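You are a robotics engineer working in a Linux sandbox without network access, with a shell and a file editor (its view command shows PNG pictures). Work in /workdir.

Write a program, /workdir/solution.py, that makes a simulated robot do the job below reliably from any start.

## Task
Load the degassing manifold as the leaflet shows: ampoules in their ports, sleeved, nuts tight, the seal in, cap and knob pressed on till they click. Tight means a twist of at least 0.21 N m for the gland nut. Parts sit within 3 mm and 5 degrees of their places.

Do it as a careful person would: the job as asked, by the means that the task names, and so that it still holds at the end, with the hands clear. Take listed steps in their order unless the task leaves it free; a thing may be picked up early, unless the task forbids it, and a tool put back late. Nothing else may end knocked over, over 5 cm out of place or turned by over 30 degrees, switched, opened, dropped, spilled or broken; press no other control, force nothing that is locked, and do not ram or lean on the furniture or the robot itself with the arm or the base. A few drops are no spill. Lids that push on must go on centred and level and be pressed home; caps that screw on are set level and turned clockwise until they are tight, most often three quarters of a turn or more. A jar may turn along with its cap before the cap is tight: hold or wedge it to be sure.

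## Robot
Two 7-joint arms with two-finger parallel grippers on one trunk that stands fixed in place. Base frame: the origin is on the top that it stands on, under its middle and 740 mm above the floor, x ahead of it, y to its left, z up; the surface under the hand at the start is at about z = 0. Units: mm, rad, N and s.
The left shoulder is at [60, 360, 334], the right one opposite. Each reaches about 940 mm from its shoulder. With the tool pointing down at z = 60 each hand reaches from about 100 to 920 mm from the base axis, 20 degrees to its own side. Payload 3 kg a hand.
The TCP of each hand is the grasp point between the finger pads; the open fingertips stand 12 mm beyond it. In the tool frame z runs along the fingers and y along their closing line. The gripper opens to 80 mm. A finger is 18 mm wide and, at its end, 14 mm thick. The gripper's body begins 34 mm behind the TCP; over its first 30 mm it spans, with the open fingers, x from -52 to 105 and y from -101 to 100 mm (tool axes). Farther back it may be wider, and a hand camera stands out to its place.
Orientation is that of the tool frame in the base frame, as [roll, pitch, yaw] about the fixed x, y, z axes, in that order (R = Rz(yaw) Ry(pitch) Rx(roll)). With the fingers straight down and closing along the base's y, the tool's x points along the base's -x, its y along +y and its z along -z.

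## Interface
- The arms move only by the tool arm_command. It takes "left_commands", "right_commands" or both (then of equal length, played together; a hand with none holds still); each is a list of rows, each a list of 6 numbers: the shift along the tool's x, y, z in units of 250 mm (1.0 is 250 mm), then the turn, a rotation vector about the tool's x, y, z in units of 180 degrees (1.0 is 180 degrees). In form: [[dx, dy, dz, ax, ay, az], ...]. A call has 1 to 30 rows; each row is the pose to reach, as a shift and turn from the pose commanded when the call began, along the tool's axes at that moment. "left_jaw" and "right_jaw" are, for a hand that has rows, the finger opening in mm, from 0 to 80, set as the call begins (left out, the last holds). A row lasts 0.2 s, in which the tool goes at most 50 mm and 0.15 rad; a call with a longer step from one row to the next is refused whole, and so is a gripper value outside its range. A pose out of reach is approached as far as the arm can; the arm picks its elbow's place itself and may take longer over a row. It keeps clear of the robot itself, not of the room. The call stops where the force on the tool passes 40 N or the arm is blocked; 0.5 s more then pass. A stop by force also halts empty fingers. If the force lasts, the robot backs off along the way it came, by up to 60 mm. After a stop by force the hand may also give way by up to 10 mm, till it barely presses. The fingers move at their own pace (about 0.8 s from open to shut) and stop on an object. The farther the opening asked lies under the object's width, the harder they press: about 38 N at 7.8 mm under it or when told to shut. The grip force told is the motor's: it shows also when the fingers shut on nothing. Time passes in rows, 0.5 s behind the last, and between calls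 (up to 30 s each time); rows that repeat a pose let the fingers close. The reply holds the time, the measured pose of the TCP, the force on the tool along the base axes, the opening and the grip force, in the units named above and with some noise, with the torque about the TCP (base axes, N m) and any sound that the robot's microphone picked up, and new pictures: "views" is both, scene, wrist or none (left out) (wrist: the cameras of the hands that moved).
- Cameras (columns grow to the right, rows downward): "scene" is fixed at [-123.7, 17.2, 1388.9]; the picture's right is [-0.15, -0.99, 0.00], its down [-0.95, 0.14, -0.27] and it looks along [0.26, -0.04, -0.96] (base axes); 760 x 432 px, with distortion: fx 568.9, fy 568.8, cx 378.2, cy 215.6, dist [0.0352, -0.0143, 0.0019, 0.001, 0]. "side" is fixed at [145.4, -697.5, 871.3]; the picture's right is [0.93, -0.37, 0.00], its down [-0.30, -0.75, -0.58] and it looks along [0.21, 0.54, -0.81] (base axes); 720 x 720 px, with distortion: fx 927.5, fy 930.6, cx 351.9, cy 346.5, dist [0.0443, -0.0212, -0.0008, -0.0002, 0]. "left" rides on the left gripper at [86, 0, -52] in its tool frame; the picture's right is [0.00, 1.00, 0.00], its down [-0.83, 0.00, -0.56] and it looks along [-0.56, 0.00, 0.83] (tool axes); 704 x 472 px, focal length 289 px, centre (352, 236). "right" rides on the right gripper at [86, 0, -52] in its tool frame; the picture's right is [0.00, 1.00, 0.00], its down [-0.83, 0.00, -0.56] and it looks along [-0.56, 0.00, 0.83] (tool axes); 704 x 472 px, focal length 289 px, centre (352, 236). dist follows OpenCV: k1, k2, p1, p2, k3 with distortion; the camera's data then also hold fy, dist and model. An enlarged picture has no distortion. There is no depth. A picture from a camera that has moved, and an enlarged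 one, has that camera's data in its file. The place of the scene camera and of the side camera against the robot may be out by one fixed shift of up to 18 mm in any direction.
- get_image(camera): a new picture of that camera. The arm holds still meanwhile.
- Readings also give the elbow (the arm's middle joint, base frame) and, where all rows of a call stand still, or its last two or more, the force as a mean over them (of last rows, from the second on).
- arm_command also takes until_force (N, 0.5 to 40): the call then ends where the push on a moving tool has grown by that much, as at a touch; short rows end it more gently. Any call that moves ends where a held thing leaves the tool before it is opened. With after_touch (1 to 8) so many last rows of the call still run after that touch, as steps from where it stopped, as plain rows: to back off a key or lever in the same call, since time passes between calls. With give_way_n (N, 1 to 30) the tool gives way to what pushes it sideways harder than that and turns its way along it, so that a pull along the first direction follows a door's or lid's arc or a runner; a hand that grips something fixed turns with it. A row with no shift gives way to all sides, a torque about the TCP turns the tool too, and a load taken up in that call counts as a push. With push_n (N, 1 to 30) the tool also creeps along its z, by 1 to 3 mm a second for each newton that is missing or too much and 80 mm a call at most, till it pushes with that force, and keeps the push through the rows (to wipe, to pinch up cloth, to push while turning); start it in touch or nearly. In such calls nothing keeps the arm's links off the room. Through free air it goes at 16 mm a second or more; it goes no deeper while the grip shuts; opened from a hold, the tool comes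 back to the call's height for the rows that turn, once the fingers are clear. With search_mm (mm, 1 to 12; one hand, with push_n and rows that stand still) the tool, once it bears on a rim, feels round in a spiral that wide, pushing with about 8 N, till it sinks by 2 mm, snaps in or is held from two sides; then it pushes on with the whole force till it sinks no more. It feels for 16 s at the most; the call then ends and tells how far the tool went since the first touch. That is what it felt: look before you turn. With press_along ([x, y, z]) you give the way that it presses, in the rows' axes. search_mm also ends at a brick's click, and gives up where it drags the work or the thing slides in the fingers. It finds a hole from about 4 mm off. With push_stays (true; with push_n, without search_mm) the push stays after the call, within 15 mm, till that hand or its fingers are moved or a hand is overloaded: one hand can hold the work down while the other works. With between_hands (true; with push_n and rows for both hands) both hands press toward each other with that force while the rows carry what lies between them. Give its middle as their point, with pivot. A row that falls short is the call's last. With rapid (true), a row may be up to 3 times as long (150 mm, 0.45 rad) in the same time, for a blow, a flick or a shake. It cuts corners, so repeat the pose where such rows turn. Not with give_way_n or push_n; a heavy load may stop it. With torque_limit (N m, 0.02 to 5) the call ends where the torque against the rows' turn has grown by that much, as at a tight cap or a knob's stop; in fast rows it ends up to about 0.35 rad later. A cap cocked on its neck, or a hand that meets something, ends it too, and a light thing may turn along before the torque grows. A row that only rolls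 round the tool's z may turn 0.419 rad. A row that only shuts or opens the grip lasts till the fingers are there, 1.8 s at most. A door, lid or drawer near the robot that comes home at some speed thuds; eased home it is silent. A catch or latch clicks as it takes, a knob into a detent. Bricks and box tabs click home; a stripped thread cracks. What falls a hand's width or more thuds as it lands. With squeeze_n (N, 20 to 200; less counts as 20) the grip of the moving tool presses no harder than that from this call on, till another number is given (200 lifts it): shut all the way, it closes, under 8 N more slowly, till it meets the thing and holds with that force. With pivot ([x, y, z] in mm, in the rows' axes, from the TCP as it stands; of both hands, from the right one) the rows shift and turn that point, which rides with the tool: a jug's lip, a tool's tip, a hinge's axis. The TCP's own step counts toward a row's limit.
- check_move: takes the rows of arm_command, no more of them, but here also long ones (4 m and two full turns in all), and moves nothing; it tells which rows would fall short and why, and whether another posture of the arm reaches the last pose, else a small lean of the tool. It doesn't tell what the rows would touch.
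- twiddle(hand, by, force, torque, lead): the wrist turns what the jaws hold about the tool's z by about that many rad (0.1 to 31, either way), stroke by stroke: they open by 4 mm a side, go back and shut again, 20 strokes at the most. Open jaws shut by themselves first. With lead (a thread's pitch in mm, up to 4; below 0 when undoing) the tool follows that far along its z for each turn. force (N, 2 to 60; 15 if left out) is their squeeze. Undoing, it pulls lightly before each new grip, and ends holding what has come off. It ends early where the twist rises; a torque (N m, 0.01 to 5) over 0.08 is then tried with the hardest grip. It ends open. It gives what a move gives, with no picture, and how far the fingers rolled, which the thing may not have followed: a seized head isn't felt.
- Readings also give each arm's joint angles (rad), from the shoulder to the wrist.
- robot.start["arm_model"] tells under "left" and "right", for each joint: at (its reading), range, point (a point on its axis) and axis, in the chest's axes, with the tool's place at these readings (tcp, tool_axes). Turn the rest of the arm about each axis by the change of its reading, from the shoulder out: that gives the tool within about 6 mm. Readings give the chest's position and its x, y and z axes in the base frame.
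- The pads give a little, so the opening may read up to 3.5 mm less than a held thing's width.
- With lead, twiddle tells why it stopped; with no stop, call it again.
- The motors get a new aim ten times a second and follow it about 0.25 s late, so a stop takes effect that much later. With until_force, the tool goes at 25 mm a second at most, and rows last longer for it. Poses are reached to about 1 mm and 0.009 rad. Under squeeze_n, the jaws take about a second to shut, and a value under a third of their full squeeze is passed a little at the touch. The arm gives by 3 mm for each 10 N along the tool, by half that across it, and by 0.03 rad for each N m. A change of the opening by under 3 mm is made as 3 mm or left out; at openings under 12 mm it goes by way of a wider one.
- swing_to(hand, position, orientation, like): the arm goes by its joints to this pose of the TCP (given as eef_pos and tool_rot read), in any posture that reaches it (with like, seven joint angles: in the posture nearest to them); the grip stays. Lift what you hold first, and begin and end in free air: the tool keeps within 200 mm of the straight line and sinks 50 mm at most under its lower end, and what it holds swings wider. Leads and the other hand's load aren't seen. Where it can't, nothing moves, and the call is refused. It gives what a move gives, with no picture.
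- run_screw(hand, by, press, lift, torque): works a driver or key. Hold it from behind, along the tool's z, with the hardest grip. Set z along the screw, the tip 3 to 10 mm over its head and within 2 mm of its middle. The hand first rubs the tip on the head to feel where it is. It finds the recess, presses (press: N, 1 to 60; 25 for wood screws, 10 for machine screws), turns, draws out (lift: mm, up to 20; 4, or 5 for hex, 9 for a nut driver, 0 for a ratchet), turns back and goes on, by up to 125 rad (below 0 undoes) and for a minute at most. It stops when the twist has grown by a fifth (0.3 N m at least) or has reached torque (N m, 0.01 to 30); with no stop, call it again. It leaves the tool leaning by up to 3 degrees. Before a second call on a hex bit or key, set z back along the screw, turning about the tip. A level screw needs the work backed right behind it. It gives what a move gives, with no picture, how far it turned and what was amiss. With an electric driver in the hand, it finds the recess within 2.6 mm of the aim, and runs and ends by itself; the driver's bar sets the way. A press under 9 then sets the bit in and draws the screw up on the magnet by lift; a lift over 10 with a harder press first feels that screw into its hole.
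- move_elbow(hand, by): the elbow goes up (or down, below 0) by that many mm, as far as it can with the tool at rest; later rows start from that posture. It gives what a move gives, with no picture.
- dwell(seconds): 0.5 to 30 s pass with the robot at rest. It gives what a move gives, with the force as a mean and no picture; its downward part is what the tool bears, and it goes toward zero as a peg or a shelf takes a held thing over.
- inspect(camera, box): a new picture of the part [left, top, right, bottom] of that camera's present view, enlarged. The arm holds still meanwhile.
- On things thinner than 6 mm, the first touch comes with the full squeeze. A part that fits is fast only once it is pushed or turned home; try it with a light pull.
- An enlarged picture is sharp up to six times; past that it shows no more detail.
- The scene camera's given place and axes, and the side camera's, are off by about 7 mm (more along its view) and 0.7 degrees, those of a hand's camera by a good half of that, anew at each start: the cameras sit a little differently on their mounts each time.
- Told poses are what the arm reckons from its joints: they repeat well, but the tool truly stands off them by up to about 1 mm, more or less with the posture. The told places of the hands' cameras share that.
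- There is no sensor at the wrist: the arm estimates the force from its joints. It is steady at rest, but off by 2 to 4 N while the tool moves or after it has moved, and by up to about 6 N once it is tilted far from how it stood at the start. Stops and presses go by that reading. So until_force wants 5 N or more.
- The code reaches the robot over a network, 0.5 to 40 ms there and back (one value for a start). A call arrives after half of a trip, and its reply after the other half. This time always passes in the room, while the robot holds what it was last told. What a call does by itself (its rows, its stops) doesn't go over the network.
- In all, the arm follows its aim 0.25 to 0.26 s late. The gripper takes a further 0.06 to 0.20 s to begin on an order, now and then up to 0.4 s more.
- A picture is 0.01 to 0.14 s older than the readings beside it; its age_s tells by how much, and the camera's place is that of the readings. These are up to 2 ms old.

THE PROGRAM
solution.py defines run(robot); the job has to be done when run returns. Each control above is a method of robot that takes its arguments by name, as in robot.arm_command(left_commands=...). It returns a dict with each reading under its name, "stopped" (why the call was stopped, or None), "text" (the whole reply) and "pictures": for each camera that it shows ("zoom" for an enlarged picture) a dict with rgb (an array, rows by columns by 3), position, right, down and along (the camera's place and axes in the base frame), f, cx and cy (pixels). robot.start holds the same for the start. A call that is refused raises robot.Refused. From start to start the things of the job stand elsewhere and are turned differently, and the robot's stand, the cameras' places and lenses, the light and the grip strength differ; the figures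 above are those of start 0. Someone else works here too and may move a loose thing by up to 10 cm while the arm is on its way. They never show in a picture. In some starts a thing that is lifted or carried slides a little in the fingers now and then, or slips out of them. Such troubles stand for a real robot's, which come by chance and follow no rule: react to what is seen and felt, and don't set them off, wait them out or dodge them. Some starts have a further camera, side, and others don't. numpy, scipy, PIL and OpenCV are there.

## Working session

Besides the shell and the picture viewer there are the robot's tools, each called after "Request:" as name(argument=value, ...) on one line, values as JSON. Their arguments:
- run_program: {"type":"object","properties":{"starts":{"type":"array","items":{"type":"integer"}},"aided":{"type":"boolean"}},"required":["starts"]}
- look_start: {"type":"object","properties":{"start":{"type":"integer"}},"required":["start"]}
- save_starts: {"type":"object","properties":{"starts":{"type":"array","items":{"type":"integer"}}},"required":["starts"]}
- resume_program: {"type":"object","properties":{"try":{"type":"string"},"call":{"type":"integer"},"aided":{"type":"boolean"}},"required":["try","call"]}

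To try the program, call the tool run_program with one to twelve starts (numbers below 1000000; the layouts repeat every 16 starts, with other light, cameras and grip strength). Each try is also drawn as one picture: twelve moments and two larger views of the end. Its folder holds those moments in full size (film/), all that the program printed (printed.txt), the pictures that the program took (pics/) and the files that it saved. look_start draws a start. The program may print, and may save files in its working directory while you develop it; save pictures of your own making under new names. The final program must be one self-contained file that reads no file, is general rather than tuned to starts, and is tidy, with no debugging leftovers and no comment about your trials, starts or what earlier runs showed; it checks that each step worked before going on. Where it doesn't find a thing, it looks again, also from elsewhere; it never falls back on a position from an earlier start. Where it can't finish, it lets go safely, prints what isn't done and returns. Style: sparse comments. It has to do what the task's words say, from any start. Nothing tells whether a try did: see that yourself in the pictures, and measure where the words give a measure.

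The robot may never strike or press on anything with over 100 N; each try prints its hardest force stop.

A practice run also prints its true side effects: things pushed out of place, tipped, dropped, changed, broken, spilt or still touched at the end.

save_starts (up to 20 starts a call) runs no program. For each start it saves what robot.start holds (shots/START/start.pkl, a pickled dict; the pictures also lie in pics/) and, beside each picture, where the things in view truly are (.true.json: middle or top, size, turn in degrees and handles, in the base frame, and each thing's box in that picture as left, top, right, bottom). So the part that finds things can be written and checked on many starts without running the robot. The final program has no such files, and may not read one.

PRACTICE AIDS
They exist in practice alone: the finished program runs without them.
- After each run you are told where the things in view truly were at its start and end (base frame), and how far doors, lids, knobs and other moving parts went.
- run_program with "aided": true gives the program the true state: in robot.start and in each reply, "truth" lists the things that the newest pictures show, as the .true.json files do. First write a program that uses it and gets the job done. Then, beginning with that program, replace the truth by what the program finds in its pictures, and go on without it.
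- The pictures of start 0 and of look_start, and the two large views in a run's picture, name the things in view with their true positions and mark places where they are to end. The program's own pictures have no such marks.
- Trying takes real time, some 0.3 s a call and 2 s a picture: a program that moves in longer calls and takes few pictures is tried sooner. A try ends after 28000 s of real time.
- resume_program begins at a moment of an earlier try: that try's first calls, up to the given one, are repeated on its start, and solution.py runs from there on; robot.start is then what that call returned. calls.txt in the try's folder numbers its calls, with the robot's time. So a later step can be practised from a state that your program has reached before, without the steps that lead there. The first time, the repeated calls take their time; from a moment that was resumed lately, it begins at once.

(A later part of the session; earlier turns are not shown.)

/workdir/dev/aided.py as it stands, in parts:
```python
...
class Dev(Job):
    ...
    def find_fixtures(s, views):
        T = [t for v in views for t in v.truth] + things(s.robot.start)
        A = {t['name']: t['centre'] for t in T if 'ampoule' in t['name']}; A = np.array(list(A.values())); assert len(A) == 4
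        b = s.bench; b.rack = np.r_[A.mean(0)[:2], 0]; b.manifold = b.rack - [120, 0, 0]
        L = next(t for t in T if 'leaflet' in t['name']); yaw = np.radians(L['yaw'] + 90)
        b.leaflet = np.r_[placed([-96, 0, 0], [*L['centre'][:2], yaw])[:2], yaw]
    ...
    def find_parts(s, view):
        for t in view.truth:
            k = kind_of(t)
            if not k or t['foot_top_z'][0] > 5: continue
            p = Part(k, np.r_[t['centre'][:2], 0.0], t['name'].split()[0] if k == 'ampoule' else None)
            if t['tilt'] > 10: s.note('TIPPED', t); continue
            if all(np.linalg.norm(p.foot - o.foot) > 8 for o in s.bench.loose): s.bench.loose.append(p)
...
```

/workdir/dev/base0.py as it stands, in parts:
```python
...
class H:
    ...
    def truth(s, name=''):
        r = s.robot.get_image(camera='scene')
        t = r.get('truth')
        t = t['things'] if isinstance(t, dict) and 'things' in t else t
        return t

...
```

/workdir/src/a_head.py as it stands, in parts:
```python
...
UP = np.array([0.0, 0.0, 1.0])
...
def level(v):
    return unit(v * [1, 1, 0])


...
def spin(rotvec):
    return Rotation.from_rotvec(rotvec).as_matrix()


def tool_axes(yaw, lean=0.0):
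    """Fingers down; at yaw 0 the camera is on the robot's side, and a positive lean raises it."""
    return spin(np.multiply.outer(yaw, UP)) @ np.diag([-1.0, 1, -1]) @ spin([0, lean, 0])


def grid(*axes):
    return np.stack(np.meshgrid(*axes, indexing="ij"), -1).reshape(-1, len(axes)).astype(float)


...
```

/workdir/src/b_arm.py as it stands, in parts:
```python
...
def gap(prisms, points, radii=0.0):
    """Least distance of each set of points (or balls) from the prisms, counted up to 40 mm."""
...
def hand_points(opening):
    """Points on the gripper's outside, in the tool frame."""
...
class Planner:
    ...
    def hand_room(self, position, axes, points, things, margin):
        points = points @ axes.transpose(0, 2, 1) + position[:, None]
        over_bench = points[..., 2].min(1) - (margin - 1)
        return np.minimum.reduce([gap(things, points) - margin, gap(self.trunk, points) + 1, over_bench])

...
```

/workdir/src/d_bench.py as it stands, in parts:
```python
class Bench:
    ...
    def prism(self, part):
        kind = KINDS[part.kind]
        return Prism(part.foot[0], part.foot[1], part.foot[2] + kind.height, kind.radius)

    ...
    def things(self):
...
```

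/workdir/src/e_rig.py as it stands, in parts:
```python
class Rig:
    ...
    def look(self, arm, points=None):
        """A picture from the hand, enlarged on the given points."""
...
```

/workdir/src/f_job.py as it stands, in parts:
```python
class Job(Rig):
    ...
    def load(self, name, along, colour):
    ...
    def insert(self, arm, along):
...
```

```bash
cd /workdir && cat src/f_job.py
```

```text
class Job(Rig):
    HOVER = 55

    def do(self):
        self.survey()
        self.clear_corners()
        steps = [("ampoule", along, colour) for along, colour in zip(PORTS, LEAFLET_COLOURS)]
        steps += [(kind, along, None) for kind in ("sleeve", "nut") for along in PORTS]
        steps += [("seal", GAUGE, None), ("cap", GAUGE, None), ("knob", VENT, None)]
        for step in steps:
            self.load(*step)
        self.park(self.working)

    def hover(self, arm, points, yaws=None, lean=0.0):
        """Takes the hand to whichever of the points is easiest."""
        yaws = self.YAWS if yaws is None else yaws
        axes = np.tile(tool_axes(np.asarray(yaws, float), lean), (len(points), 1, 1))
        positions = np.repeat(points, len(yaws), 0)
        plans = self.plans(arm, [positions], axes, self.outline(arm))
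        if not plans:
            raise Mishap("there is no place to look from")
        self.travel(plans[0])
        self.slide(arm, arm.aim[0], rest=1)

    def survey(self):
        for arm in self.arms:
            self.slide(arm, np.r_[arm.aim[0][:2], 410], step=45)
        views = []
        for arm in self.arms:
            self.hover(arm, [[330, 200 * arm.sign, 420]], [0], 0.4)
            views.append(self.look(arm))
        self.find_fixtures(views)
        for arm in self.arms[::-1]:
            self.calibrate(arm)
            x, y, _ = self.bench.manifold
            self.hover(arm, grid([x - 20, x + 20, x + 60], y + arm.sign * np.array([100, 170]), [340]), [0], 0.35)
            for near, far in ((20, x + 30), (x - 30, x + 280)):
                self.find_parts(self.look(arm, grid([near, far], y + arm.sign * np.array([-40, 470]), [0])))

    def calibrate(self, arm):
        for reach in (60, 120, 180):
            try:
                self.hover(arm, placed(grid([0, 30], np.linspace(-reach, reach, 5), [150]), self.bench.manifold), self.YAWS[::3])
                break
            except Mishap:
                continue
        back, on = self.roll_range(arm, arm.width)
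        views = []
        for angle in (back, (on - back) / 2, (on - back) / 2):
            self.roll(arm, angle, rest=2)
            views.append(self.look(arm))
        self.fit_mount(arm, views)

    def opening(self, part, axes):
        return 2 * KINDS[part.kind].radius + (16 if axes[2, 2] < -0.65 else 28)

    def pick_plans(self, arm, part, lean=0.0, unusual=False):
        """Plans to come down on a part. A leaning hand goes as low as it can, and may grip a little short."""
        if lean:
            axes = tool_axes(np.tile(np.arange(48) * np.pi / 24, 2), lean)
            lowest = (hand_points(0) @ axes[0].T)[:, 2].min()
            short = np.repeat(6 * abs(np.sin(lean)) + np.array([0, 2.5]), 48)[:, None]
            grasp = part.foot + (1.5 - lowest) * UP - short * level(axes[:, :, 2])
        else:
            axes, grasp = tool_axes(self.YAWS), part.foot + KINDS[part.kind].grip * UP
        points = hand_points(self.opening(part, axes[0]))
        plans = self.plans(arm, (grasp + self.HOVER * UP, grasp), axes, points, [self.bench.prism(part)], unusual)
        offset = lambda plan: np.linalg.norm((plan.position - part.foot)[:2])
        return sorted((p._replace(cost=p.cost + 0.1 * offset(p)) for p in plans), key=lambda p: p.cost)

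    def sweep(self, part):
        """Draws a part out of a corner along the bench, with the pad of one finger."""
        radius, length, points = KINDS[part.kind].radius, 65, hand_points(80)
        others = [b for b in self.bench.things() if b != self.bench.prism(part)]
        bases = np.array([arm.shoulder * [1, 1, 0] for arm in self.arms])
        choices = []
        for lean, tilt, side in grid([-0.3, -0.15, 0], [0.2, 0.35], [-1, 1]):
            axes = tool_axes(np.arange(72) * np.pi / 36, lean) @ spin([side * -tilt, 0, 0])
            along = -side * level(axes[:, :, 1])
            pad = axes @ [-2, 40 * side, 12]
            low = part.foot - (radius + 5) * along - pad * [1, 1, 0] + (1.5 - (points @ axes[0].T)[:, 2].min()) * UP
            track = part.foot + np.linspace(0, length, 6)[:, None] * along[:, None]
            gain = np.linalg.norm(track[:, -1, None] - bases, axis=2).min(1) - np.linalg.norm(part.foot - bases, axis=1).min()
            useful = (gain > 20) & (gap(others, track + 5 * UP, radius) > 6)
            if useful.any():
                axes, low, along = axes[useful], low[useful], along[useful]
                for arm in self.arms:
                    path = (low + self.HOVER * UP, low, low + length * along)
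                    plans = self.plans(arm, path, axes, points, [self.bench.prism(part)], True)
                    choices += [(plan.cost + abs(lean) + tilt, plan, side) for plan in plans[:1]]
        if not choices:
            raise Mishap(f"the {part.kind} is out of reach")
        _, plan, side = min(choices, key=lambda choice: choice[0])
        self.note("sweep", part, plan, side)
        above = self.approach(plan, part, 80)
        if above is not None and self.lower(plan.arm, above):
            shift = -side * length * level(plan.axes[:, 1])
            self.slide(plan.arm, plan.arm.aim[0] + shift, step=5, until_force=12)
            part.foot = part.foot + shift * (1 - 5 / length)
            self.slide(plan.arm, plan.arm.aim[0] - 4 * unit(shift))
            self.slide(plan.arm, above + shift, plan.axes, rest=1)
            self.locate(self.look(plan.arm), part)

    def place_plans(self, arm, name, along, unusual=False):
        kind = KINDS[name]
        seat = self.bench.place(along, kind.seat + kind.grip)
        above = self.bench.place(along, kind.entry + kind.grip + 26)
        points = hand_points(2 * kind.radius + 10)
        return self.plans(arm, (above, seat), tool_axes(self.YAWS), points, self.bench.at(along), unusual)

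    def placers(self, name, along):
        """The arms that can put that kind of part in that place, and at what cost."""
        for unusual in (False, True):
            plans = {arm: self.place_plans(arm, name, along, unusual) for arm in self.arms}
            costs = {arm: found[0].cost for arm, found in plans.items() if found}
            if costs:
                return costs
        raise Mishap("neither arm reaches its place")

    def load(self, name, along, colour):
        for attempt in range(6):
            try:
                arm = self.fetch(name, colour, self.placers(name, along))
                self.insert(arm, along)
                return
            except Mishap as problem:
                self.note("MISHAP", name, along, problem)
                self.recover()
        raise Mishap(f"the {name} would not go in")

    def fetch(self, name, colour, placers):
        """Takes a part upright in one of those arms, after setting it nearer if need be."""
        for _ in range(4):
            parts = [p for p in self.bench.loose if p.kind == name and p.colour == colour]
            if not parts:
                raise Mishap(f"no {name} is in sight")
            choices = [(plan.cost + cost + (arm is not self.working), plan, part) for part in parts
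                       for arm, cost in placers.items() for plan in self.pick_plans(arm, part)[:1]]
            if choices:
                _, plan, part = min(choices, key=lambda choice: choice[0])
                if self.pick(plan, part):
                    return plan.arm
            else:
                self.set_nearer(parts[0], placers)
        raise Mishap(f"the {name} could not be taken")

    def set_nearer(self, part, takers):
        choices = []
        for lean in (0, 0.3, -0.3, -0.45, 0.6, -0.56, 0.75, 0.85, 0.9, 0.95):
            for arm in self.arms:
                plans = self.pick_plans(arm, part, lean) or self.pick_plans(arm, part, lean, True)
                choices += [(plan.cost + 2 * lean ** 2, plan, lean) for plan in plans[:1]]
            if choices and min(c[0] for c in choices) < 2.5 + 2 * lean ** 2:
                break
        if not choices:
            return self.sweep(part)
        _, plan, lean = min(choices, key=lambda choice: choice[0])
        self.note("nearer", part, plan.arm.side, lean, plan.cost)
        if self.pick(plan, part):
            self.set_down(plan.arm, lean, takers)

    def clear_corners(self):
        """Brings out the parts that no upright hand could take once the manifold is loaded."""
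        for _ in range(15):
            self.bench.fitted = [Part("ampoule", self.bench.place(along, 38)) for along in PORTS]
            stuck = [p for p in self.bench.loose if not any(self.pick_plans(arm, p) for arm in self.arms)]
            self.bench.fitted = []
            if not stuck:
                return
            try:
                self.set_nearer(max(stuck, key=lambda p: min(np.linalg.norm(p.foot - a.shoulder) for a in self.arms)), self.arms)
            except Mishap as problem:
                self.note("MISHAP corner", problem)
                self.recover()

    def set_down(self, arm, lean, takers):
        """Puts the held part on a free spot where one of those arms can take it upright."""
        part = arm.held
        spots = grid(np.arange(120, 561, 20), np.arange(-400, 401, 20), [0])
        spots = spots[gap(self.bench.things(), spots[:, None] + 5 * UP, KINDS[part.kind].radius) > 39]
        strain = lambda a: abs(np.linalg.norm(spots[:, :2] - a.shoulder[:2], axis=1) - 480)
        axes, opening = tool_axes(self.YAWS, lean), 2 * KINDS[part.kind].radius + 16
        for spot in spots[np.argsort(strain(arm) + np.min([strain(a) for a in takers], 0))][:40]:
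            there = Part(part.kind, spot, part.colour)
            down = spot - axes @ arm.held_foot
            plans = self.plans(arm, (down + 45 * UP, down + 2 * UP), axes, hand_points(opening))
            if plans and any(self.pick_plans(a, there) for a in takers):
                self.travel(plans[0])
                self.slide(arm, arm.aim[0] - 38 * UP)
                self.slide(arm, arm.aim[0] - 10 * UP, step=1.5, until_force=6)
                self.jaws(arm, opening)
                self.bench.loose.append(there)
                self.slide(arm, arm.aim[0] + 50 * UP)
                return
        raise Mishap("there is no free spot on the bench")

    def approach(self, plan, part, opening):
        """Goes over the part and looks. Gives the plan's start, set right, or None if the part has been moved."""
        expected = part.foot.copy()
        self.travel(plan)
        self.jaws(plan.arm, opening)
        self.locate(self.look(plan.arm), part)
        if part in self.bench.loose and np.linalg.norm(part.foot - expected) < 6:
            return plan.position + part.foot - expected

    def lower(self, arm, above):
        """Comes down from above; goes back up if the hand meets something on the way."""
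        low, axes = above - self.HOVER * UP, arm.aim[1]
        self.slide(arm, low + 30 * UP)
        self.slide(arm, low, step=5, until_force=12)
        self.note("low", arm.pose[0] - low, arm.force)
        if arm.pose[0][2] < low[2] + 2.5:
            return True
        self.slide(arm, above, axes)
        return False

    def pick(self, plan, part):
        arm, opening = plan.arm, self.opening(part, plan.axes)
        above = self.approach(plan, part, opening)
        if above is None or not self.lower(arm, above):
            return False
        if self.grip(arm, part.kind, KINDS[part.kind].squeeze):
            arm.held, arm.held_axes = part, arm.pose[1].T
            arm.held_foot = (part.foot - arm.pose[0]) @ arm.pose[1] * [1, 0, 1]
            self.bench.loose.remove(part)
        else:
            self.note("MISSED", arm.width)
            self.jaws(arm, opening)
        self.slide(arm, above, plan.axes, step=14)
        return arm.held is not None

    def insert(self, arm, along):
        part = arm.held
        name, kind = part.kind, KINDS[part.kind]
        plans = self.place_plans(arm, name, along) or self.place_plans(arm, name, along, True)
        if not plans:
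            raise Mishap("its place is out of reach")
        self.travel(plans[0])
        self.slide(arm, arm.aim[0], rest=1)
        target = self.bench.place(along)
        region = [ring(kind.radius + 8, z) + arm.aim[0] for z in (kind.height - kind.grip + 6, -kind.grip)]
        view = self.look(arm, np.vstack(region + [ring(26, 45) + target]))
        target = self.sight(view, arm, along)
        tcp = lambda z: target + z * UP - arm.aim[1] @ arm.held_foot
        self.slide(arm, tcp(kind.entry + 4), step=12, rest=1)
        if kind.entry - kind.seat > 25:
            self.slide(arm, tcp(kind.seat + 8), step=4, until_force=8)
        reply = self.slide(arm, tcp(kind.seat - 1 - 0.3 * kind.push), step=1.5, until_force=kind.push)
        foot = arm.pose[0] + arm.pose[1] @ arm.held_foot
        self.note("seated", name, along, np.round(foot - target, 1), arm.force, reply["stopped"], "snap" in reply["text"])
        if foot[2] > kind.seat + 2:
            raise Mishap("it did not go home")
        if name == "nut":
            self.tighten(arm, along)
        self.jaws(arm, 2 * kind.radius + 10)
        part.foot = target + (47 if name == "nut" else kind.seat) * UP
        self.bench.fitted.append(part)
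        self.slide(arm, np.r_[arm.aim[0][:2], max(kind.entry, kind.seat + kind.height) + 35])
        self.slide(arm, arm.aim[0], rest=1)
        self.verify(self.look(arm, np.vstack([ring(28, z) + target for z in (40, 105)])), part)

    def tighten(self, arm, along):
        opening, turned, stops = 2 * KINDS["nut"].radius + 8, 0.0, 0
        arm.held = None
        height = arm.aim[0][2]
        arm.aim = arm.aim[0], arm.aim[1]
        for stroke in range(60):
            _, on = self.roll_range(arm, opening, self.bench.at(along))
            before = arm.q[6]
            if turned < 16:
                on = min(on, 16.01 - turned)
                reply = self.roll(arm, on)
            else:
                reply = self.roll(arm, min(on, 4.4), step=0.15, torque_limit=0.3)
            turned += abs(arm.q[6] - before)
            self.note("stroke", round(on, 2), round(turned, 2), reply["stopped"], reply[arm.side + "_moment"], arm.force, arm.pose[0])
            stops = stops + 1 if reply["stopped"] else 0
            if stops == 2:
                return
            self.jaws(arm, opening)
            back, on = self.roll_range(arm, opening, self.bench.at(along))
            if on < 1.5 or turned < 16 and on < 16 - turned:
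                self.roll(arm, back)
            if not self.grip(arm, "nut", 30 if turned < 16 else 40):
                raise Mishap("the nut was lost")
        raise Mishap("the nut does not come tight")

    def recover(self):
        arm = self.working
        self.slide(arm, arm.aim[0] + 40 * UP)
        if arm.held:
            self.set_down(arm, 0.0, self.arms)
        self.jaws(arm, 60)
        self.find_parts(self.look(arm))


def run(robot):
    job = Job(robot)
    try:
        job.do()
    except Mishap as problem:
        print("Not done:", problem)
```

```bash
cd /workdir && cat dev/aided.py dev/mock.py tmp/dbg.py dev/mockall.sh dev/build.sh
```

```text
import pickle, time, traceback
OUT = open('out.txt', 'w'); LOG = []
np.set_printoptions(precision=2, suppress=True, linewidth=200)
NAMES = {'ampoule': 'ampoule', 'seal sleeve': 'sleeve', 'gland nut': 'nut', 'port seal': 'seal', 'port cap': 'cap', 'vent knob': 'knob'}
def kind_of(t): return next((v for k, v in NAMES.items() if t['name'].endswith(k)), None)
def things(r):
    t = r.get('truth') or []
    return t['things'] if isinstance(t, dict) else t
class Spy:
    def __init__(s, robot): s.r = robot; s.start = robot.start; s.Refused = robot.Refused; s.n = 0; s.t = 0; s.last = None
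    def __getattr__(s, name):
        def f(**k):
            s.n += 1
            try: r = getattr(s.r, name)(**k)
            except s.Refused as e:
                print(s.n, 'REFUSED', name, {a: np.round(b, 2) for a, b in k.items() if a in ('position', 'like')}, e, file=OUT, flush=True); raise
            s.t = r.get('time', s.t); s.last = r
            extra = [l for l in r['text'].split('\n') if l and not l.startswith(('left_', 'right_', 'left joints', 'right joints', 'chest', 'time'))]
            if name not in ('get_image', 'inspect') and (extra or r['stopped']): print(s.n, s.t, name, r['stopped'], extra, file=OUT, flush=True)
            return r
        return f
class Dev(Job):
    def note(s, *a): print(s.robot.n, s.robot.t, *a, file=OUT, flush=True)
    def look(s, arm, points=None):
        v = super().look(arm, points); v.truth = things(s.robot.last); v.arm = arm
        import sys
        pic = list(s.robot.last['pictures'].values())[0]
        LOG.append(dict(n=s.robot.n, by=sys._getframe(1).f_code.co_name, pic=pic, side=arm.side, pose=arm.pose, q=arm.q, width=arm.width, truth=v.truth,
                        held=arm.held and (arm.held.kind, arm.held.colour, arm.held_foot.copy(), arm.held_axes.copy()), step=getattr(s, 'step', None), manifold=s.bench.manifold))
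        return v
    def load(s, *a):
        s.step = a; s.note('== load', *a, 'cpu', round(time.process_time(), 1)); super().load(*a)
    def swing(s, arm, pose, q):
        q0 = arm.q; super().swing(arm, pose, q); s.note('  swing', arm.side, np.round(pose[0]), q, 'off', abs(q - arm.q).max().round(2))
    def find_fixtures(s, views):
        T = [t for v in views for t in v.truth] + things(s.robot.start)
        A = {t['name']: t['centre'] for t in T if 'ampoule' in t['name']}; A = np.array(list(A.values())); assert len(A) == 4
        b = s.bench; b.rack = np.r_[A.mean(0)[:2], 0]; b.manifold = b.rack - [120, 0, 0]
        L = next(t for t in T if 'leaflet' in t['name']); yaw = np.radians(L['yaw'] + 90)
        b.leaflet = np.r_[placed([-96, 0, 0], [*L['centre'][:2], yaw])[:2], yaw]
    def fit_mount(s, arm, views): pass
    def find_parts(s, view):
        for t in view.truth:
            k = kind_of(t)
            if not k or t['foot_top_z'][0] > 5: continue
            p = Part(k, np.r_[t['centre'][:2], 0.0], t['name'].split()[0] if k == 'ampoule' else None)
            if t['tilt'] > 10: s.note('TIPPED', t); continue
            if all(np.linalg.norm(p.foot - o.foot) > 8 for o in s.bench.loose): s.bench.loose.append(p)
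    def locate(s, view, part):
        c = [np.r_[t['centre'][:2], 0.0] for t in view.truth if kind_of(t) == part.kind and np.linalg.norm(t['centre'][:2] - part.foot[:2]) < 15]
        if c: part.foot = c[0]
        else:
            s.note('MOVED', part); s.bench.loose.remove(part); s.find_parts(view)
            s.slide(view.arm, view.arm.aim[0] + 50 * UP, rest=1); s.find_parts(s.look(view.arm))
    def sight(s, view, arm, along):
        c = [t for t in view.truth if kind_of(t) == arm.held.kind and np.linalg.norm(t['centre'] - arm.pose[0]) < 35]
        if c:
            t = c[0]; foot = (np.array(t['centre']) - KINDS[arm.held.kind].height / 2 * UP - arm.pose[0]) @ arm.pose[1]
            s.note('in hand', foot, 'change', foot - arm.held_foot, 'tilt', t['tilt'], 'w', arm.width)
            if np.linalg.norm(foot - arm.held_foot) > 1.5: arm.held_foot = foot
        else: s.note('no truth in hand')
        return s.bench.place(along)
    def verify(s, view, part):
        s.note('verify', [(t['name'], t['centre'], t['tilt'], t['foot_top_z']) for t in view.truth if kind_of(t) == part.kind and np.linalg.norm(t['centre'][:2] - part.foot[:2]) < 25])
def run(robot):
    job = Dev(Spy(robot))
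    try: job.do(); job.note('DONE')
    except Exception as e:
        job.note('FAILED', traceback.format_exc()); print('FAILED', repr(e))
    pickle.dump(LOG, open('log.pkl', 'wb'))
import sys,os,pickle,copy,time,numpy as np,runpy
sys.path.insert(0,'/workdir/tmp'); from truth import truth
from scipy.spatial.transform import Rotation as Rot
os.makedirs('/tmp/mock',exist_ok=True)
class Refused(Exception): pass
class Mock:
    Refused=Refused
    def __init__(s,n,G):
        s.G=G; s.start=pickle.load(open(f'/workdir/shots/{n}/start.pkl','rb')); s.T=copy.deepcopy(truth(n)); s.start['truth']=s.T
        s.arms={h:G['Arm'](s.start,h) for h in('left','right')}; s.t=0; s.held={}; s.turn=0
    def reply(s,stopped=None,text=''):
        r=dict(stopped=stopped,text=text,time=round(s.t,1))
        for h,a in s.arms.items():
            r[h+'_eef_pos']=a.pose[0].tolist(); r[h+'_tool_rot']=Rot.from_matrix(a.pose[1]).as_euler('xyz').tolist(); r[h+'_joint angles']=a.q.tolist()
            r[h+'_gripper_width']=a.width; r[h+'_ft_force']=[0,0,0]; r[h+'_moment']=[0,0,0]
            if h in s.held:
                t,off=s.held[h]; c=a.pose[0]+a.pose[1]@off; t['centre']=c.tolist(); t['foot_top_z']=[c[2]-t['size'][2]/2,c[2]+t['size'][2]/2]
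        return r
    def swing_to(s,hand,position,orientation,like):
        a=s.arms[hand]; s.t+=1+1.3*abs(a.q-like).max(); a.q=np.array(like); a.pose=np.array(position),Rot.from_euler('xyz',orientation).as_matrix(); return s.reply()
    def arm_command(s,**k):
        h='left' if 'left_commands' in k else 'right'; a=s.arms[h]; rows=np.array(k[h+'_commands']); assert len(rows)<=30
        d=np.diff(np.vstack([np.zeros(6),rows]),axis=0); assert np.linalg.norm(d[:,:3],axis=1).max()*250<=50.01,'step'
        assert np.linalg.norm(d[:,3:],axis=1).max()*np.pi<=(0.419 if not abs(d[:,:5]).any() else 0.15),'turn'
        if h+'_jaw' in k:
            old=a.width; a.width=k[h+'_jaw']
            if h in s.held:
                t=s.held.pop(h)[0]
                if t['foot_top_z'][0]<5: t['centre'][2]=t['size'][2]/2; t['foot_top_z']=[0,t['size'][2]]
            if a.width==0:
                for t in s.T:
                    if t['size'][0]<40 and (abs((np.array(t['centre'])-a.pose[0])@np.c_[np.cross(a.pose[1][:,1],[0,0,1]),a.pose[1][:,1]])<[9,old/2]).all() and abs(t['centre'][2]-a.pose[0][2])<19 and (h not in s.held or t['size'][0]>a.width):
                        s.held[h]=t,(np.array(t['centre'])-a.pose[0])@a.pose[1]*[1,0,1]; a.width=t['size'][0]
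        p,R=a.pose; s.t+=0.5+0.2*len(rows)
        for r in rows:
            pose=p+R@r[:3]*250,R@Rot.from_rotvec(r[3:]*np.pi).as_matrix()
            q,ok=a.solve(pose[0][None],pose[1][None],a.q[None],8)
            if not ok[0] or a.freedom(q[0])<0: return s.reply(None,'out of reach')
            if a.width==80 and pose[0][2]<40 and abs(pose[0][2]-a.pose[0][2])<.1:
                for t in s.T:
                    if t['size'][0]<40 and np.linalg.norm(np.array(t['centre'][:2])-a.pose[0][:2])<32: t['centre']=(t['centre']+pose[0]-a.pose[0]).tolist()
            a.q=q[0]; a.pose=pose
        if 'torque_limit' in k: return s.reply('torque')
        return s.reply()
    def get_image(s,camera): return dict(pictures={camera:dict(s.start['pictures'][camera],rgb=np.zeros((2,2,3)))},truth=copy.deepcopy(s.T),text='',stopped=None)
    def inspect(s,camera,box): r=s.get_image(camera); r['pictures']={'zoom':r['pictures'][camera]}; return r
for n in map(int,sys.argv[1:]):
    os.makedirs(f'/tmp/mock/{n}',exist_ok=True); os.chdir(f'/tmp/mock/{n}')
    G=runpy.run_path('/workdir/solution.py'); m=Mock(n,G); t=time.time(); G['run'](m)
    o=open('out.txt').read(); print(n,'FAILED' not in o,'sim',round(m.t),'cpu',round(time.time()-t),'swings',o.count('swing'),'mishaps',o.count('MISHAP'),'strokes',o.count('stroke'),flush=True)
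import sys,re
src=open('/workdir/dev/mock.py').read().split('for n in map')[0]; exec(src)
os.chdir('/tmp/mock'); G=runpy.run_path('/workdir/solution.py'); globals().update({k:v for k,v in G.items() if not k.startswith('__')})
m=Mock(int(sys.argv[1]),G); job=Dev(Spy(m))
export OMP_NUM_THREADS=1; cd /workdir; (python3 dev/mock.py 0 1 2 3 4 5 6 7 > /tmp/m1.txt 2>&1 &  python3 dev/mock.py 8 9 10 11 12 13 14 15 > /tmp/m2.txt 2>&1; wait); cat /tmp/m1.txt /tmp/m2.txt
#!/bin/bash
cd /workdir; cat src/[a-z]_*.py > solution.py; [ -n "$1" ] && cat dev/$1.py >> solution.py; python3 -m py_compile solution.py; wc -l solution.py
```

```bash
cd /workdir && bash dev/build.sh aided && cat tmp/dbg.py > tmp/sw.py && cat >> tmp/sw.py <<'EOF'
v=job.look(job.arms[0]); job.find_fixtures([v]); job.find_parts(v)
part=min(job.bench.loose,key=lambda p:np.linalg.norm(p.foot[:2]-[129,264])); print(part)
others=[b for b in job.bench.things() if b!=job.bench.prism(part)]
bases=np.array([arm.shoulder*[1,1,0] for arm in job.arms]); radius=10
res=[]
for opening,face in ((80,40),(40,20),(0,-14),(80,-54)):
  points=hand_points(opening)
  for lean,tilt,side,dx in grid(np.arange(-0.6,0.96,0.15),[-0.6,-0.4,-0.2,0,0.1,0.2,0.4],[-1,1],[-5,0,5]):
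    yaws=np.arange(72)*np.pi/36
    axes=tool_axes(yaws,lean)@spin([side*tilt*np.sign(face),0,0])
    along=-side*level(axes[:,:,1])
    pad=axes@[dx,face*side,12]
    lift=(1.5-(points@axes[0].T)[:,2].min())
    if pad[0,2]+lift>9: continue
    low=part.foot-(radius+3)*along-pad*[1,1,0]+lift*UP
    track=part.foot+np.linspace(0,65,6)[:,None]*along[:,None]
    gain=np.linalg.norm(track[:,-1,None]-bases,axis=2).min(1)-np.linalg.norm(part.foot-bases,axis=1).min()
    useful=(gain>12)&(gap(others,track+5*UP,radius)>6)
    room=job.planner.hand_room(low,axes,points,others,2)
    tr=gap(job.planner.trunk,points@axes.transpose(0,2,1)+low[:,None])
    for i in np.where(useful&(room>-3))[0]: res.append((opening,face,round(lean,2),tilt,side,dx,round(np.degrees(yaws[i])),round(gain[i]),round(room[i],1),round(tr[i],1),round(pad[0,2]+lift,1)))
res.sort(key=lambda r:-r[9]); print(len(res))
for r in res[:60]: print(*r)
EOF
python3 tmp/sw.py 10
```

```text
911 solution.py
Part(kind='sleeve', foot=array([129., 264.,   0.]), colour=None)
0
```

```bash
cd /workdir && sed -i 's/useful&(room>-3)/useful\&(room>-14)/; s/res.sort(key=lambda r:-r\[9\])/res.sort(key=lambda r:-r[8])/' tmp/sw.py && python3 tmp/sw.py 10 | head -50; python3 - <<'EOF'
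import sys; sys.path.insert(0,'/workdir/tmp'); from truth import truth
import pickle
for t in truth(10): print(t['name'],t['centre'])
s=pickle.load(open('/workdir/shots/10/start.pkl','rb')); print(s['arm_model']['left']['point'][0], s['chest position'])
EOF
```

```text
Part(kind='sleeve', foot=array([129., 264.,   0.]), colour=None)
19
80 40 0.9 0.0 1.0 0.0 355 55 -10.9 -11.9 8.7
40 20 0.9 0.0 1.0 0.0 355 55 -10.9 -11.9 8.7
80 40 0.75 0.1 1.0 0.0 350 54 -11.6 -12.6 8.7
40 20 0.75 0.1 1.0 0.0 350 54 -11.6 -12.6 8.7
80 40 0.75 0.0 1.0 0.0 355 55 -11.7 -12.7 7.6
40 20 0.75 0.0 1.0 0.0 355 55 -12.0 -13.0 7.6
80 40 0.9 0.0 1.0 0.0 0 57 -12.3 -13.3 8.7
80 40 0.9 0.0 1.0 -5.0 355 55 -13.3 -14.3 4.7
40 20 0.9 0.0 1.0 -5.0 355 55 -13.3 -14.3 4.7
40 20 0.9 0.0 1.0 0.0 0 57 -13.4 -14.4 8.7
40 20 -0.6 0.2 -1.0 0.0 165 53 -13.5 -14.5 8.9
80 40 -0.6 0.2 -1.0 0.0 165 53 -13.6 -14.6 8.9
80 40 0.6 0.2 1.0 0.0 345 53 -13.6 -14.6 8.9
80 40 0.9 0.1 1.0 -5.0 350 54 -13.6 -14.6 5.5
40 20 0.9 0.1 1.0 -5.0 350 54 -13.6 -14.6 5.5
80 40 0.9 0.2 1.0 -5.0 345 54 -13.8 -14.8 6.4
40 20 0.9 0.2 1.0 -5.0 345 54 -13.8 -14.8 6.4
80 40 0.9 0.4 1.0 -5.0 335 54 -14.0 -15.0 8.0
40 20 0.9 0.4 1.0 -5.0 335 54 -14.0 -15.0 8.0
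green banded ampoule [356.0, 179.0, 32.0]
seal sleeve [97.0, 222.0, 6.0]
red banded ampoule [356.0, 263.0, 32.0]
seal sleeve [357.0, 529.0, 6.0]
yellow banded ampoule [356.0, 137.0, 32.0]
seal sleeve [410.0, 415.0, 6.0]
blue banded ampoule [356.0, 221.0, 32.0]
seal sleeve [129.0, 264.0, 6.0]
port seal [153.0, 465.0, 6.0]
gland nut [33.0, -153.0, 12.0]
gland nut [346.0, -84.0, 12.0]
gland nut [186.0, -193.0, 12.0]
gland nut [233.0, -100.0, 12.0]
port cap [419.0, 561.0, 10.0]
vent knob [127.0, 139.0, 9.0]
manifold leaflet [517.0, 115.0, 133.0]
[60.0, 360.0, 0.0] [-0.0, 0.0, 334.2]
```

```bash
cd /workdir; ls shots/10 shots/10/pics runs
```

```text
runs:
002_start6
003_start4
004_start4
005_start4
006_start4
007_start4
008_start4
009_start4
010_start11
010_start27
011_start8
012_start8
013_start8
014_start8

shots/10:
pics
start.pkl

shots/10/pics:
000_left.json
000_left.png
000_left.true.json
000_right.json
000_right.png
000_right.true.json
000_scene.json
000_scene.png
000_scene.true.json
000_side.json
000_side.png
000_side.true.json
```

```bash
cd /workdir && sed -i 's/^others=/job.bench.loose=[part]\nothers=/; s/useful&(room>-14)/useful\&(room>-4)/; s/np.arange(-0.6,0.96,0.15)/[-0.6,-0.55,-0.5,-0.45,-0.4,-0.3,0,0.3,0.6,0.7,0.8,0.9]/; s/\[-0.6,-0.4,-0.2,0,0.1,0.2,0.4\]/[-0.2,-0.1,0,0.1,0.2,0.3,0.4]/; s/\[-5,0,5\]/[-7,-4,0,4,7]/' tmp/sw.py && python3 tmp/sw.py 10 | head -50
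```

```text
Part(kind='sleeve', foot=array([129., 264.,   0.]), colour=None)
386
80 40 0.9 -0.1 1.0 -7.0 320 26 0.5 -0.2 8.9
80 40 0.9 -0.1 1.0 -7.0 315 21 0.2 0.9 8.9
80 40 0.9 -0.1 1.0 -7.0 310 16 -0.7 1.0 8.9
80 40 -0.6 0.0 -1.0 0.0 125 16 -0.8 -0.8 6.6
80 40 0.9 -0.1 1.0 -7.0 325 31 -1.5 -2.5 8.9
80 40 -0.5 0.0 -1.0 -4.0 135 26 -1.9 -2.2 7.7
80 40 -0.6 0.0 -1.0 -4.0 125 16 -2.0 2.5 8.8
80 40 -0.6 0.0 -1.0 -4.0 130 21 -2.0 3.6 8.8
80 40 -0.6 0.0 -1.0 -4.0 135 26 -2.0 4.7 8.8
80 40 -0.6 0.0 -1.0 -4.0 140 30 -2.0 3.5 8.8
80 40 -0.6 0.0 -1.0 0.0 130 21 -2.0 0.3 6.6
80 40 -0.6 0.0 -1.0 0.0 135 26 -2.0 1.5 6.6
80 40 -0.6 0.0 -1.0 0.0 140 30 -2.0 0.2 6.6
80 40 -0.6 0.0 -1.0 4.0 130 21 -2.0 -2.9 4.3
80 40 -0.6 0.0 -1.0 4.0 135 26 -2.0 -1.7 4.3
80 40 -0.6 0.1 -1.0 0.0 120 14 -2.0 -1.1 7.7
80 40 -0.6 0.1 -1.0 0.0 125 19 -2.0 -0.7 7.7
80 40 -0.6 0.1 -1.0 0.0 130 24 -2.0 -0.1 7.7
80 40 -0.6 0.1 -1.0 0.0 135 29 -2.0 0.6 7.7
80 40 -0.6 0.1 -1.0 4.0 135 29 -2.0 -2.6 5.5
80 40 -0.6 0.2 -1.0 0.0 115 12 -2.0 -0.7 8.9
80 40 -0.6 0.2 -1.0 0.0 120 18 -2.0 -0.5 8.9
80 40 -0.6 0.2 -1.0 0.0 125 22 -2.0 -0.6 8.9
80 40 -0.6 0.2 -1.0 0.0 130 27 -2.0 -0.6 8.9
80 40 -0.6 0.3 -1.0 4.0 115 16 -2.0 -2.7 7.7
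80 40 -0.6 0.4 -1.0 4.0 110 14 -2.0 -1.5 8.8
80 40 -0.6 0.4 -1.0 4.0 115 19 -2.0 -1.5 8.8
80 40 -0.6 0.4 -1.0 4.0 120 24 -2.0 -2.6 8.8
80 40 -0.55 0.0 -1.0 -4.0 125 16 -2.0 -1.1 8.3
80 40 -0.55 0.0 -1.0 -4.0 130 21 -2.0 0.1 8.3
80 40 -0.55 0.0 -1.0 -4.0 135 26 -2.0 1.2 8.3
80 40 -0.55 0.0 -1.0 -4.0 140 30 -2.0 2.5 8.3
80 40 -0.55 0.0 -1.0 0.0 135 26 -2.0 -2.0 6.2
80 40 -0.55 0.0 -1.0 0.0 140 30 -2.0 -0.7 6.2
80 40 -0.5 0.0 -1.0 -4.0 140 30 -2.0 -0.8 7.7
80 40 -0.45 0.0 -1.0 -7.0 135 26 -2.0 -2.9 8.5
80 40 -0.45 0.0 -1.0 -7.0 140 30 -2.0 -1.5 8.5
80 40 0.7 0.3 1.0 -4.0 290 12 -2.0 -2.9 7.9
80 40 0.7 0.3 1.0 -4.0 295 17 -2.0 -2.9 7.9
80 40 0.7 0.3 1.0 -4.0 300 22 -2.0 -2.9 7.9
80 40 0.7 0.4 1.0 -7.0 290 16 -2.0 -2.0 7.0
80 40 0.7 0.4 1.0 -7.0 295 21 -2.0 -2.4 7.0
80 40 0.7 0.4 1.0 -4.0 290 16 -2.0 -1.7 8.9
80 40 0.7 0.4 1.0 -4.0 295 21 -2.0 -1.7 8.9
80 40 0.7 0.4 1.0 -4.0 300 26 -2.0 -1.7 8.9
80 40 0.8 0.1 1.0 -4.0 300 15 -2.0 -3.0 6.1
80 40 0.8 0.1 1.0 -4.0 305 20 -2.0 -2.6 6.1
80 40 0.8 0.1 1.0 -4.0 310 25 -2.0 -2.6 6.1
```

Request:
run_program(starts=[3,8,12,0], aided=true)

```text
start 3: the program ran to its end; ended at 646 s after 496 calls; force stops 0; side effects: none; picture: runs/015_start3/film.png
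truly, at the start (base frame, mm): green banded ampoule middle [456.0, -21.0, 32.0], turned -90.0 degrees; seal sleeve middle [253.0, 252.0, 6.0], turned 124.0 degrees; red banded ampoule middle [456.0, 63.0, 32.0], turned -90.0 degrees; seal sleeve middle [523.0, 264.0, 6.0], turned -138.0 degrees; yellow banded ampoule middle [456.0, -63.0, 32.0], turned -90.0 degrees; seal sleeve middle [171.0, -35.0, 6.0], turned 100.0 degrees; blue banded ampoule middle [456.0, 21.0, 32.0], turned -90.0 degrees; seal sleeve middle [234.0, 387.0, 6.0], turned 77.0 degrees; port seal middle [344.0, 288.0, 6.0], turned -172.0 degrees; gland nut middle [191.0, -155.0, 12.0], turned -37.0 degrees; gland nut middle [429.0, -193.0, 12.0], turned 25.0 degrees; gland nut middle [246.0, -322.0, 12.0], turned -71.0 degrees; gland nut middle [455.0, -253.0, 12.0], turned -22.0 degrees; port cap middle [494.0, -110.0, 10.0], turned 153.0 degrees; vent knob middle [348.0, -332.0, 9.0], turned -160.0 degrees; manifold leaflet middle [630.0, 0.0, 133.0], turned -90.0 degrees
truly, at the end (base frame, mm): green banded ampoule middle [336.0, 94.0, 70.0], turned -90.0 degrees; seal sleeve middle [336.0, 31.0, 60.0], turned 123.0 degrees; red banded ampoule middle [336.0, 31.0, 70.0], turned -105.0 degrees; seal sleeve middle [336.0, -31.0, 60.0], turned -108.0 degrees; yellow banded ampoule middle [336.0, -31.0, 70.0], turned -90.0 degrees; seal sleeve middle [336.0, -93.0, 60.0], turned 113.0 degrees; blue banded ampoule middle [336.0, -93.0, 70.0], turned -120.0 degrees; seal sleeve middle [336.0, 93.0, 60.0], turned 139.0 degrees; port seal middle [336.0, 156.0, 60.0], turned -173.0 degrees; gland nut middle [336.0, 93.0, 58.0], turned -19.0 degrees; gland nut middle [336.0, -93.0, 58.0],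 turned -23.0 degrees; gland nut middle [336.0, 31.0, 58.0], turned -77.0 degrees; gland nut middle [336.0, -31.0, 58.0], turned -93.0 degrees; port cap middle [336.0, 155.0, 59.0], turned -147.0 degrees; vent knob middle [336.0, -155.0, 63.0], turned -144.0 degrees

start 8: the program ran to its end; ended at 662 s after 496 calls; force stops 0; side effects: none; picture: runs/015_start8/film.png
truly, at the start (base frame, mm): green banded ampoule middle [456.0, -21.0, 32.0], turned -90.0 degrees; seal sleeve middle [421.0, 93.0, 6.0], turned -155.0 degrees; red banded ampoule middle [456.0, 63.0, 32.0], turned -90.0 degrees; seal sleeve middle [154.0, 239.0, 6.0], turned 47.0 degrees; yellow banded ampoule middle [456.0, -63.0, 32.0], turned -90.0 degrees; seal sleeve middle [330.0, 325.0, 6.0], turned 149.0 degrees; blue banded ampoule middle [456.0, 21.0, 32.0], turned -90.0 degrees; seal sleeve middle [286.0, 387.0, 6.0], turned -23.0 degrees; port seal middle [170.0, 377.0, 6.0], turned -176.0 degrees; gland nut middle [492.0, -219.0, 12.0], turned -156.0 degrees; gland nut middle [181.0, -134.0, 12.0], turned -88.0 degrees; gland nut middle [168.0, -38.0, 12.0], turned -65.0 degrees; gland nut middle [307.0, -343.0, 12.0], turned 178.0 degrees; port cap middle [210.0, 93.0, 10.0], turned -147.0 degrees; vent knob middle [459.0, -300.0, 9.0], turned 172.0 degrees; manifold leaflet middle [613.0, 84.0, 133.0], turned -94.0 degrees
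truly, at the end (base frame, mm): green banded ampoule middle [336.0, 93.0, 70.0], turned -58.0 degrees; seal sleeve middle [336.0, -31.0, 60.0], turned 174.0 degrees; red banded ampoule middle [336.0, 32.0, 70.0], turned -60.0 degrees; seal sleeve middle [336.0, 93.0, 60.0], turned -12.0 degrees; yellow banded ampoule middle [336.0, -31.0, 70.0], turned -60.0 degrees; seal sleeve middle [336.0, 31.0, 60.0], turned 149.0 degrees; blue banded ampoule middle [337.0, -93.0, 70.0], turned -60.0 degrees; seal sleeve middle [336.0, -93.0, 60.0], turned -83.0 degrees; port seal middle [336.0, 155.0, 60.0], turned 12.0 degrees; gland nut middle [336.0, 93.0, 58.0], turned -121.0 degrees; gland nut middle [336.0, 31.0, 58.0], turned -66.0 degrees; gland nut middle [336.0, -93.0, 58.0], turned -58.0 degrees; gland nut middle [336.0, -31.0, 58.0], turned 151.0 degrees; port cap middle [336.0, 155.0, 59.0], turned -162.0 degrees; vent knob middle [336.0, -155.0, 64.0], turned 173.0 degrees

start 12: the program ran to its end; ended at 85 s after 69 calls; force stops 0; side effects: dm cap is still touched; picture: runs/015_start12/film.png
truly, at the start (base frame, mm): green banded ampoule middle [456.0, 179.0, 32.0], turned -90.0 degrees; seal sleeve middle [150.0, 242.0, 6.0], turned -133.0 degrees; red banded ampoule middle [456.0, 263.0, 32.0], turned -90.0 degrees; seal sleeve middle [300.0, 540.0, 6.0], turned -31.0 degrees; yellow banded ampoule middle [456.0, 137.0, 32.0], turned -90.0 degrees; seal sleeve middle [177.0, 307.0, 6.0], turned -56.0 degrees; blue banded ampoule middle [456.0, 221.0, 32.0], turned -90.0 degrees; seal sleeve middle [415.0, 493.0, 6.0], turned -49.0 degrees; port seal middle [449.0, 335.0, 6.0], turned 9.0 degrees; gland nut middle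 [195.0, -224.0, 12.0], turned 154.0 degrees; gland nut middle [466.0, -66.0, 12.0], turned -5.0 degrees; gland nut middle [147.0, 17.0, 12.0], turned -74.0 degrees; gland nut middle [365.0, -53.0, 12.0], turned 113.0 degrees; port cap middle [240.0, 489.0, 10.0], turned -25.0 degrees; vent knob middle [147.0, 132.0, 9.0], turned -9.0 degrees; manifold leaflet middle [605.0, 146.0, 133.0], turned -88.0 degrees
truly, at the end (base frame, mm): green banded ampoule middle [456.0, 179.0, 32.0], turned -90.0 degrees; seal sleeve middle [150.0, 242.0, 6.0], turned -133.0 degrees; red banded ampoule middle [456.0, 263.0, 32.0], turned -90.0 degrees; seal sleeve middle [199.0, -99.0, 6.0], turned -144.0 degrees; yellow banded ampoule middle [456.0, 137.0, 32.0], turned -90.0 degrees; seal sleeve middle [177.0, 307.0, 6.0], turned -56.0 degrees; blue banded ampoule middle [456.0, 221.0, 32.0], turned -90.0 degrees; seal sleeve middle [415.0, 493.0, 6.0], turned -49.0 degrees; port seal middle [449.0, 335.0, 6.0], turned 9.0 degrees; gland nut middle [195.0, -224.0, 12.0], turned 154.0 degrees; gland nut middle [466.0, -66.0, 12.0], turned -5.0 degrees; gland nut middle [147.0, 17.0, 12.0], turned -74.0 degrees; gland nut middle [365.0, -53.0, 12.0], turned 113.0 degrees; port cap middle [542.0, 143.0, 298.0], turned -161.0 degrees; vent knob middle [147.0, 132.0, 9.0], turned -9.0 degrees; manifold leaflet middle [605.0, 146.0, 133.0], turned -88.0 degrees
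FAILED Mishap('the left arm cannot get there')

start 0: the program ran to its end; ended at 708 s after 525 calls; force stops 0; side effects: none; picture: runs/015_start0/film.png
truly, at the start (base frame, mm): green banded ampoule middle [406.0, -71.0, 32.0], turned -90.0 degrees; seal sleeve middle [399.0, 142.0, 6.0], turned 104.0 degrees; red banded ampoule middle [406.0, 13.0, 32.0], turned -90.0 degrees; seal sleeve middle [222.0, 292.0, 6.0], turned -76.0 degrees; yellow banded ampoule middle [406.0, -113.0, 32.0], turned -90.0 degrees; seal sleeve middle [135.0, 35.0, 6.0], turned 139.0 degrees; blue banded ampoule middle [406.0, -29.0, 32.0], turned -90.0 degrees; seal sleeve middle [189.0, 58.0, 6.0], turned -50.0 degrees; port seal middle [415.0, 210.0, 6.0], turned 34.0 degrees; gland nut middle [428.0, -276.0, 12.0], turned -55.0 degrees; gland nut middle [392.0, -481.0, 12.0], turned 8.0 degrees; gland nut middle [217.0, -303.0, 12.0], turned -93.0 degrees; gland nut middle [396.0, -214.0, 12.0], turned -5.0 degrees; port cap middle [536.0, 238.0, 10.0], turned -112.0 degrees; vent knob middle [187.0, -143.0, 9.0], turned 158.0 degrees; manifold leaflet middle [570.0, -43.0, 133.0], turned -91.0 degrees
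truly, at the end (base frame, mm): green banded ampoule middle [286.0, 43.0, 70.0], turned -120.0 degrees; seal sleeve middle [286.0, -19.0, 60.0], turned 88.0 degrees; red banded ampoule middle [287.0, -19.0, 70.0], turned -120.0 degrees; seal sleeve middle [286.0, 43.0, 60.0], turned -121.0 degrees; yellow banded ampoule middle [286.0, -81.0, 70.0], turned -120.0 degrees; seal sleeve middle [286.0, -144.0, 60.0], turned 154.0 degrees; blue banded ampoule middle [286.0, -143.0, 70.0], turned -120.0 degrees; seal sleeve middle [286.0, -81.0, 60.0], turned -80.0 degrees; port seal middle [287.0, 105.0, 60.0], turned 34.0 degrees; gland nut middle [286.0, -19.0, 58.0], turned -131.0 degrees; gland nut middle [286.0, -143.0, 58.0], turned 11.0 degrees; gland nut middle [286.0, -81.0, 58.0], turned -45.0 degrees; gland nut middle [286.0, 43.0, 58.0], turned 11.0 degrees; port cap middle [286.0, 105.0, 59.0], turned -112.0 degrees; vent knob middle [286.0, -205.0, 63.0], turned 143.0 degrees
```

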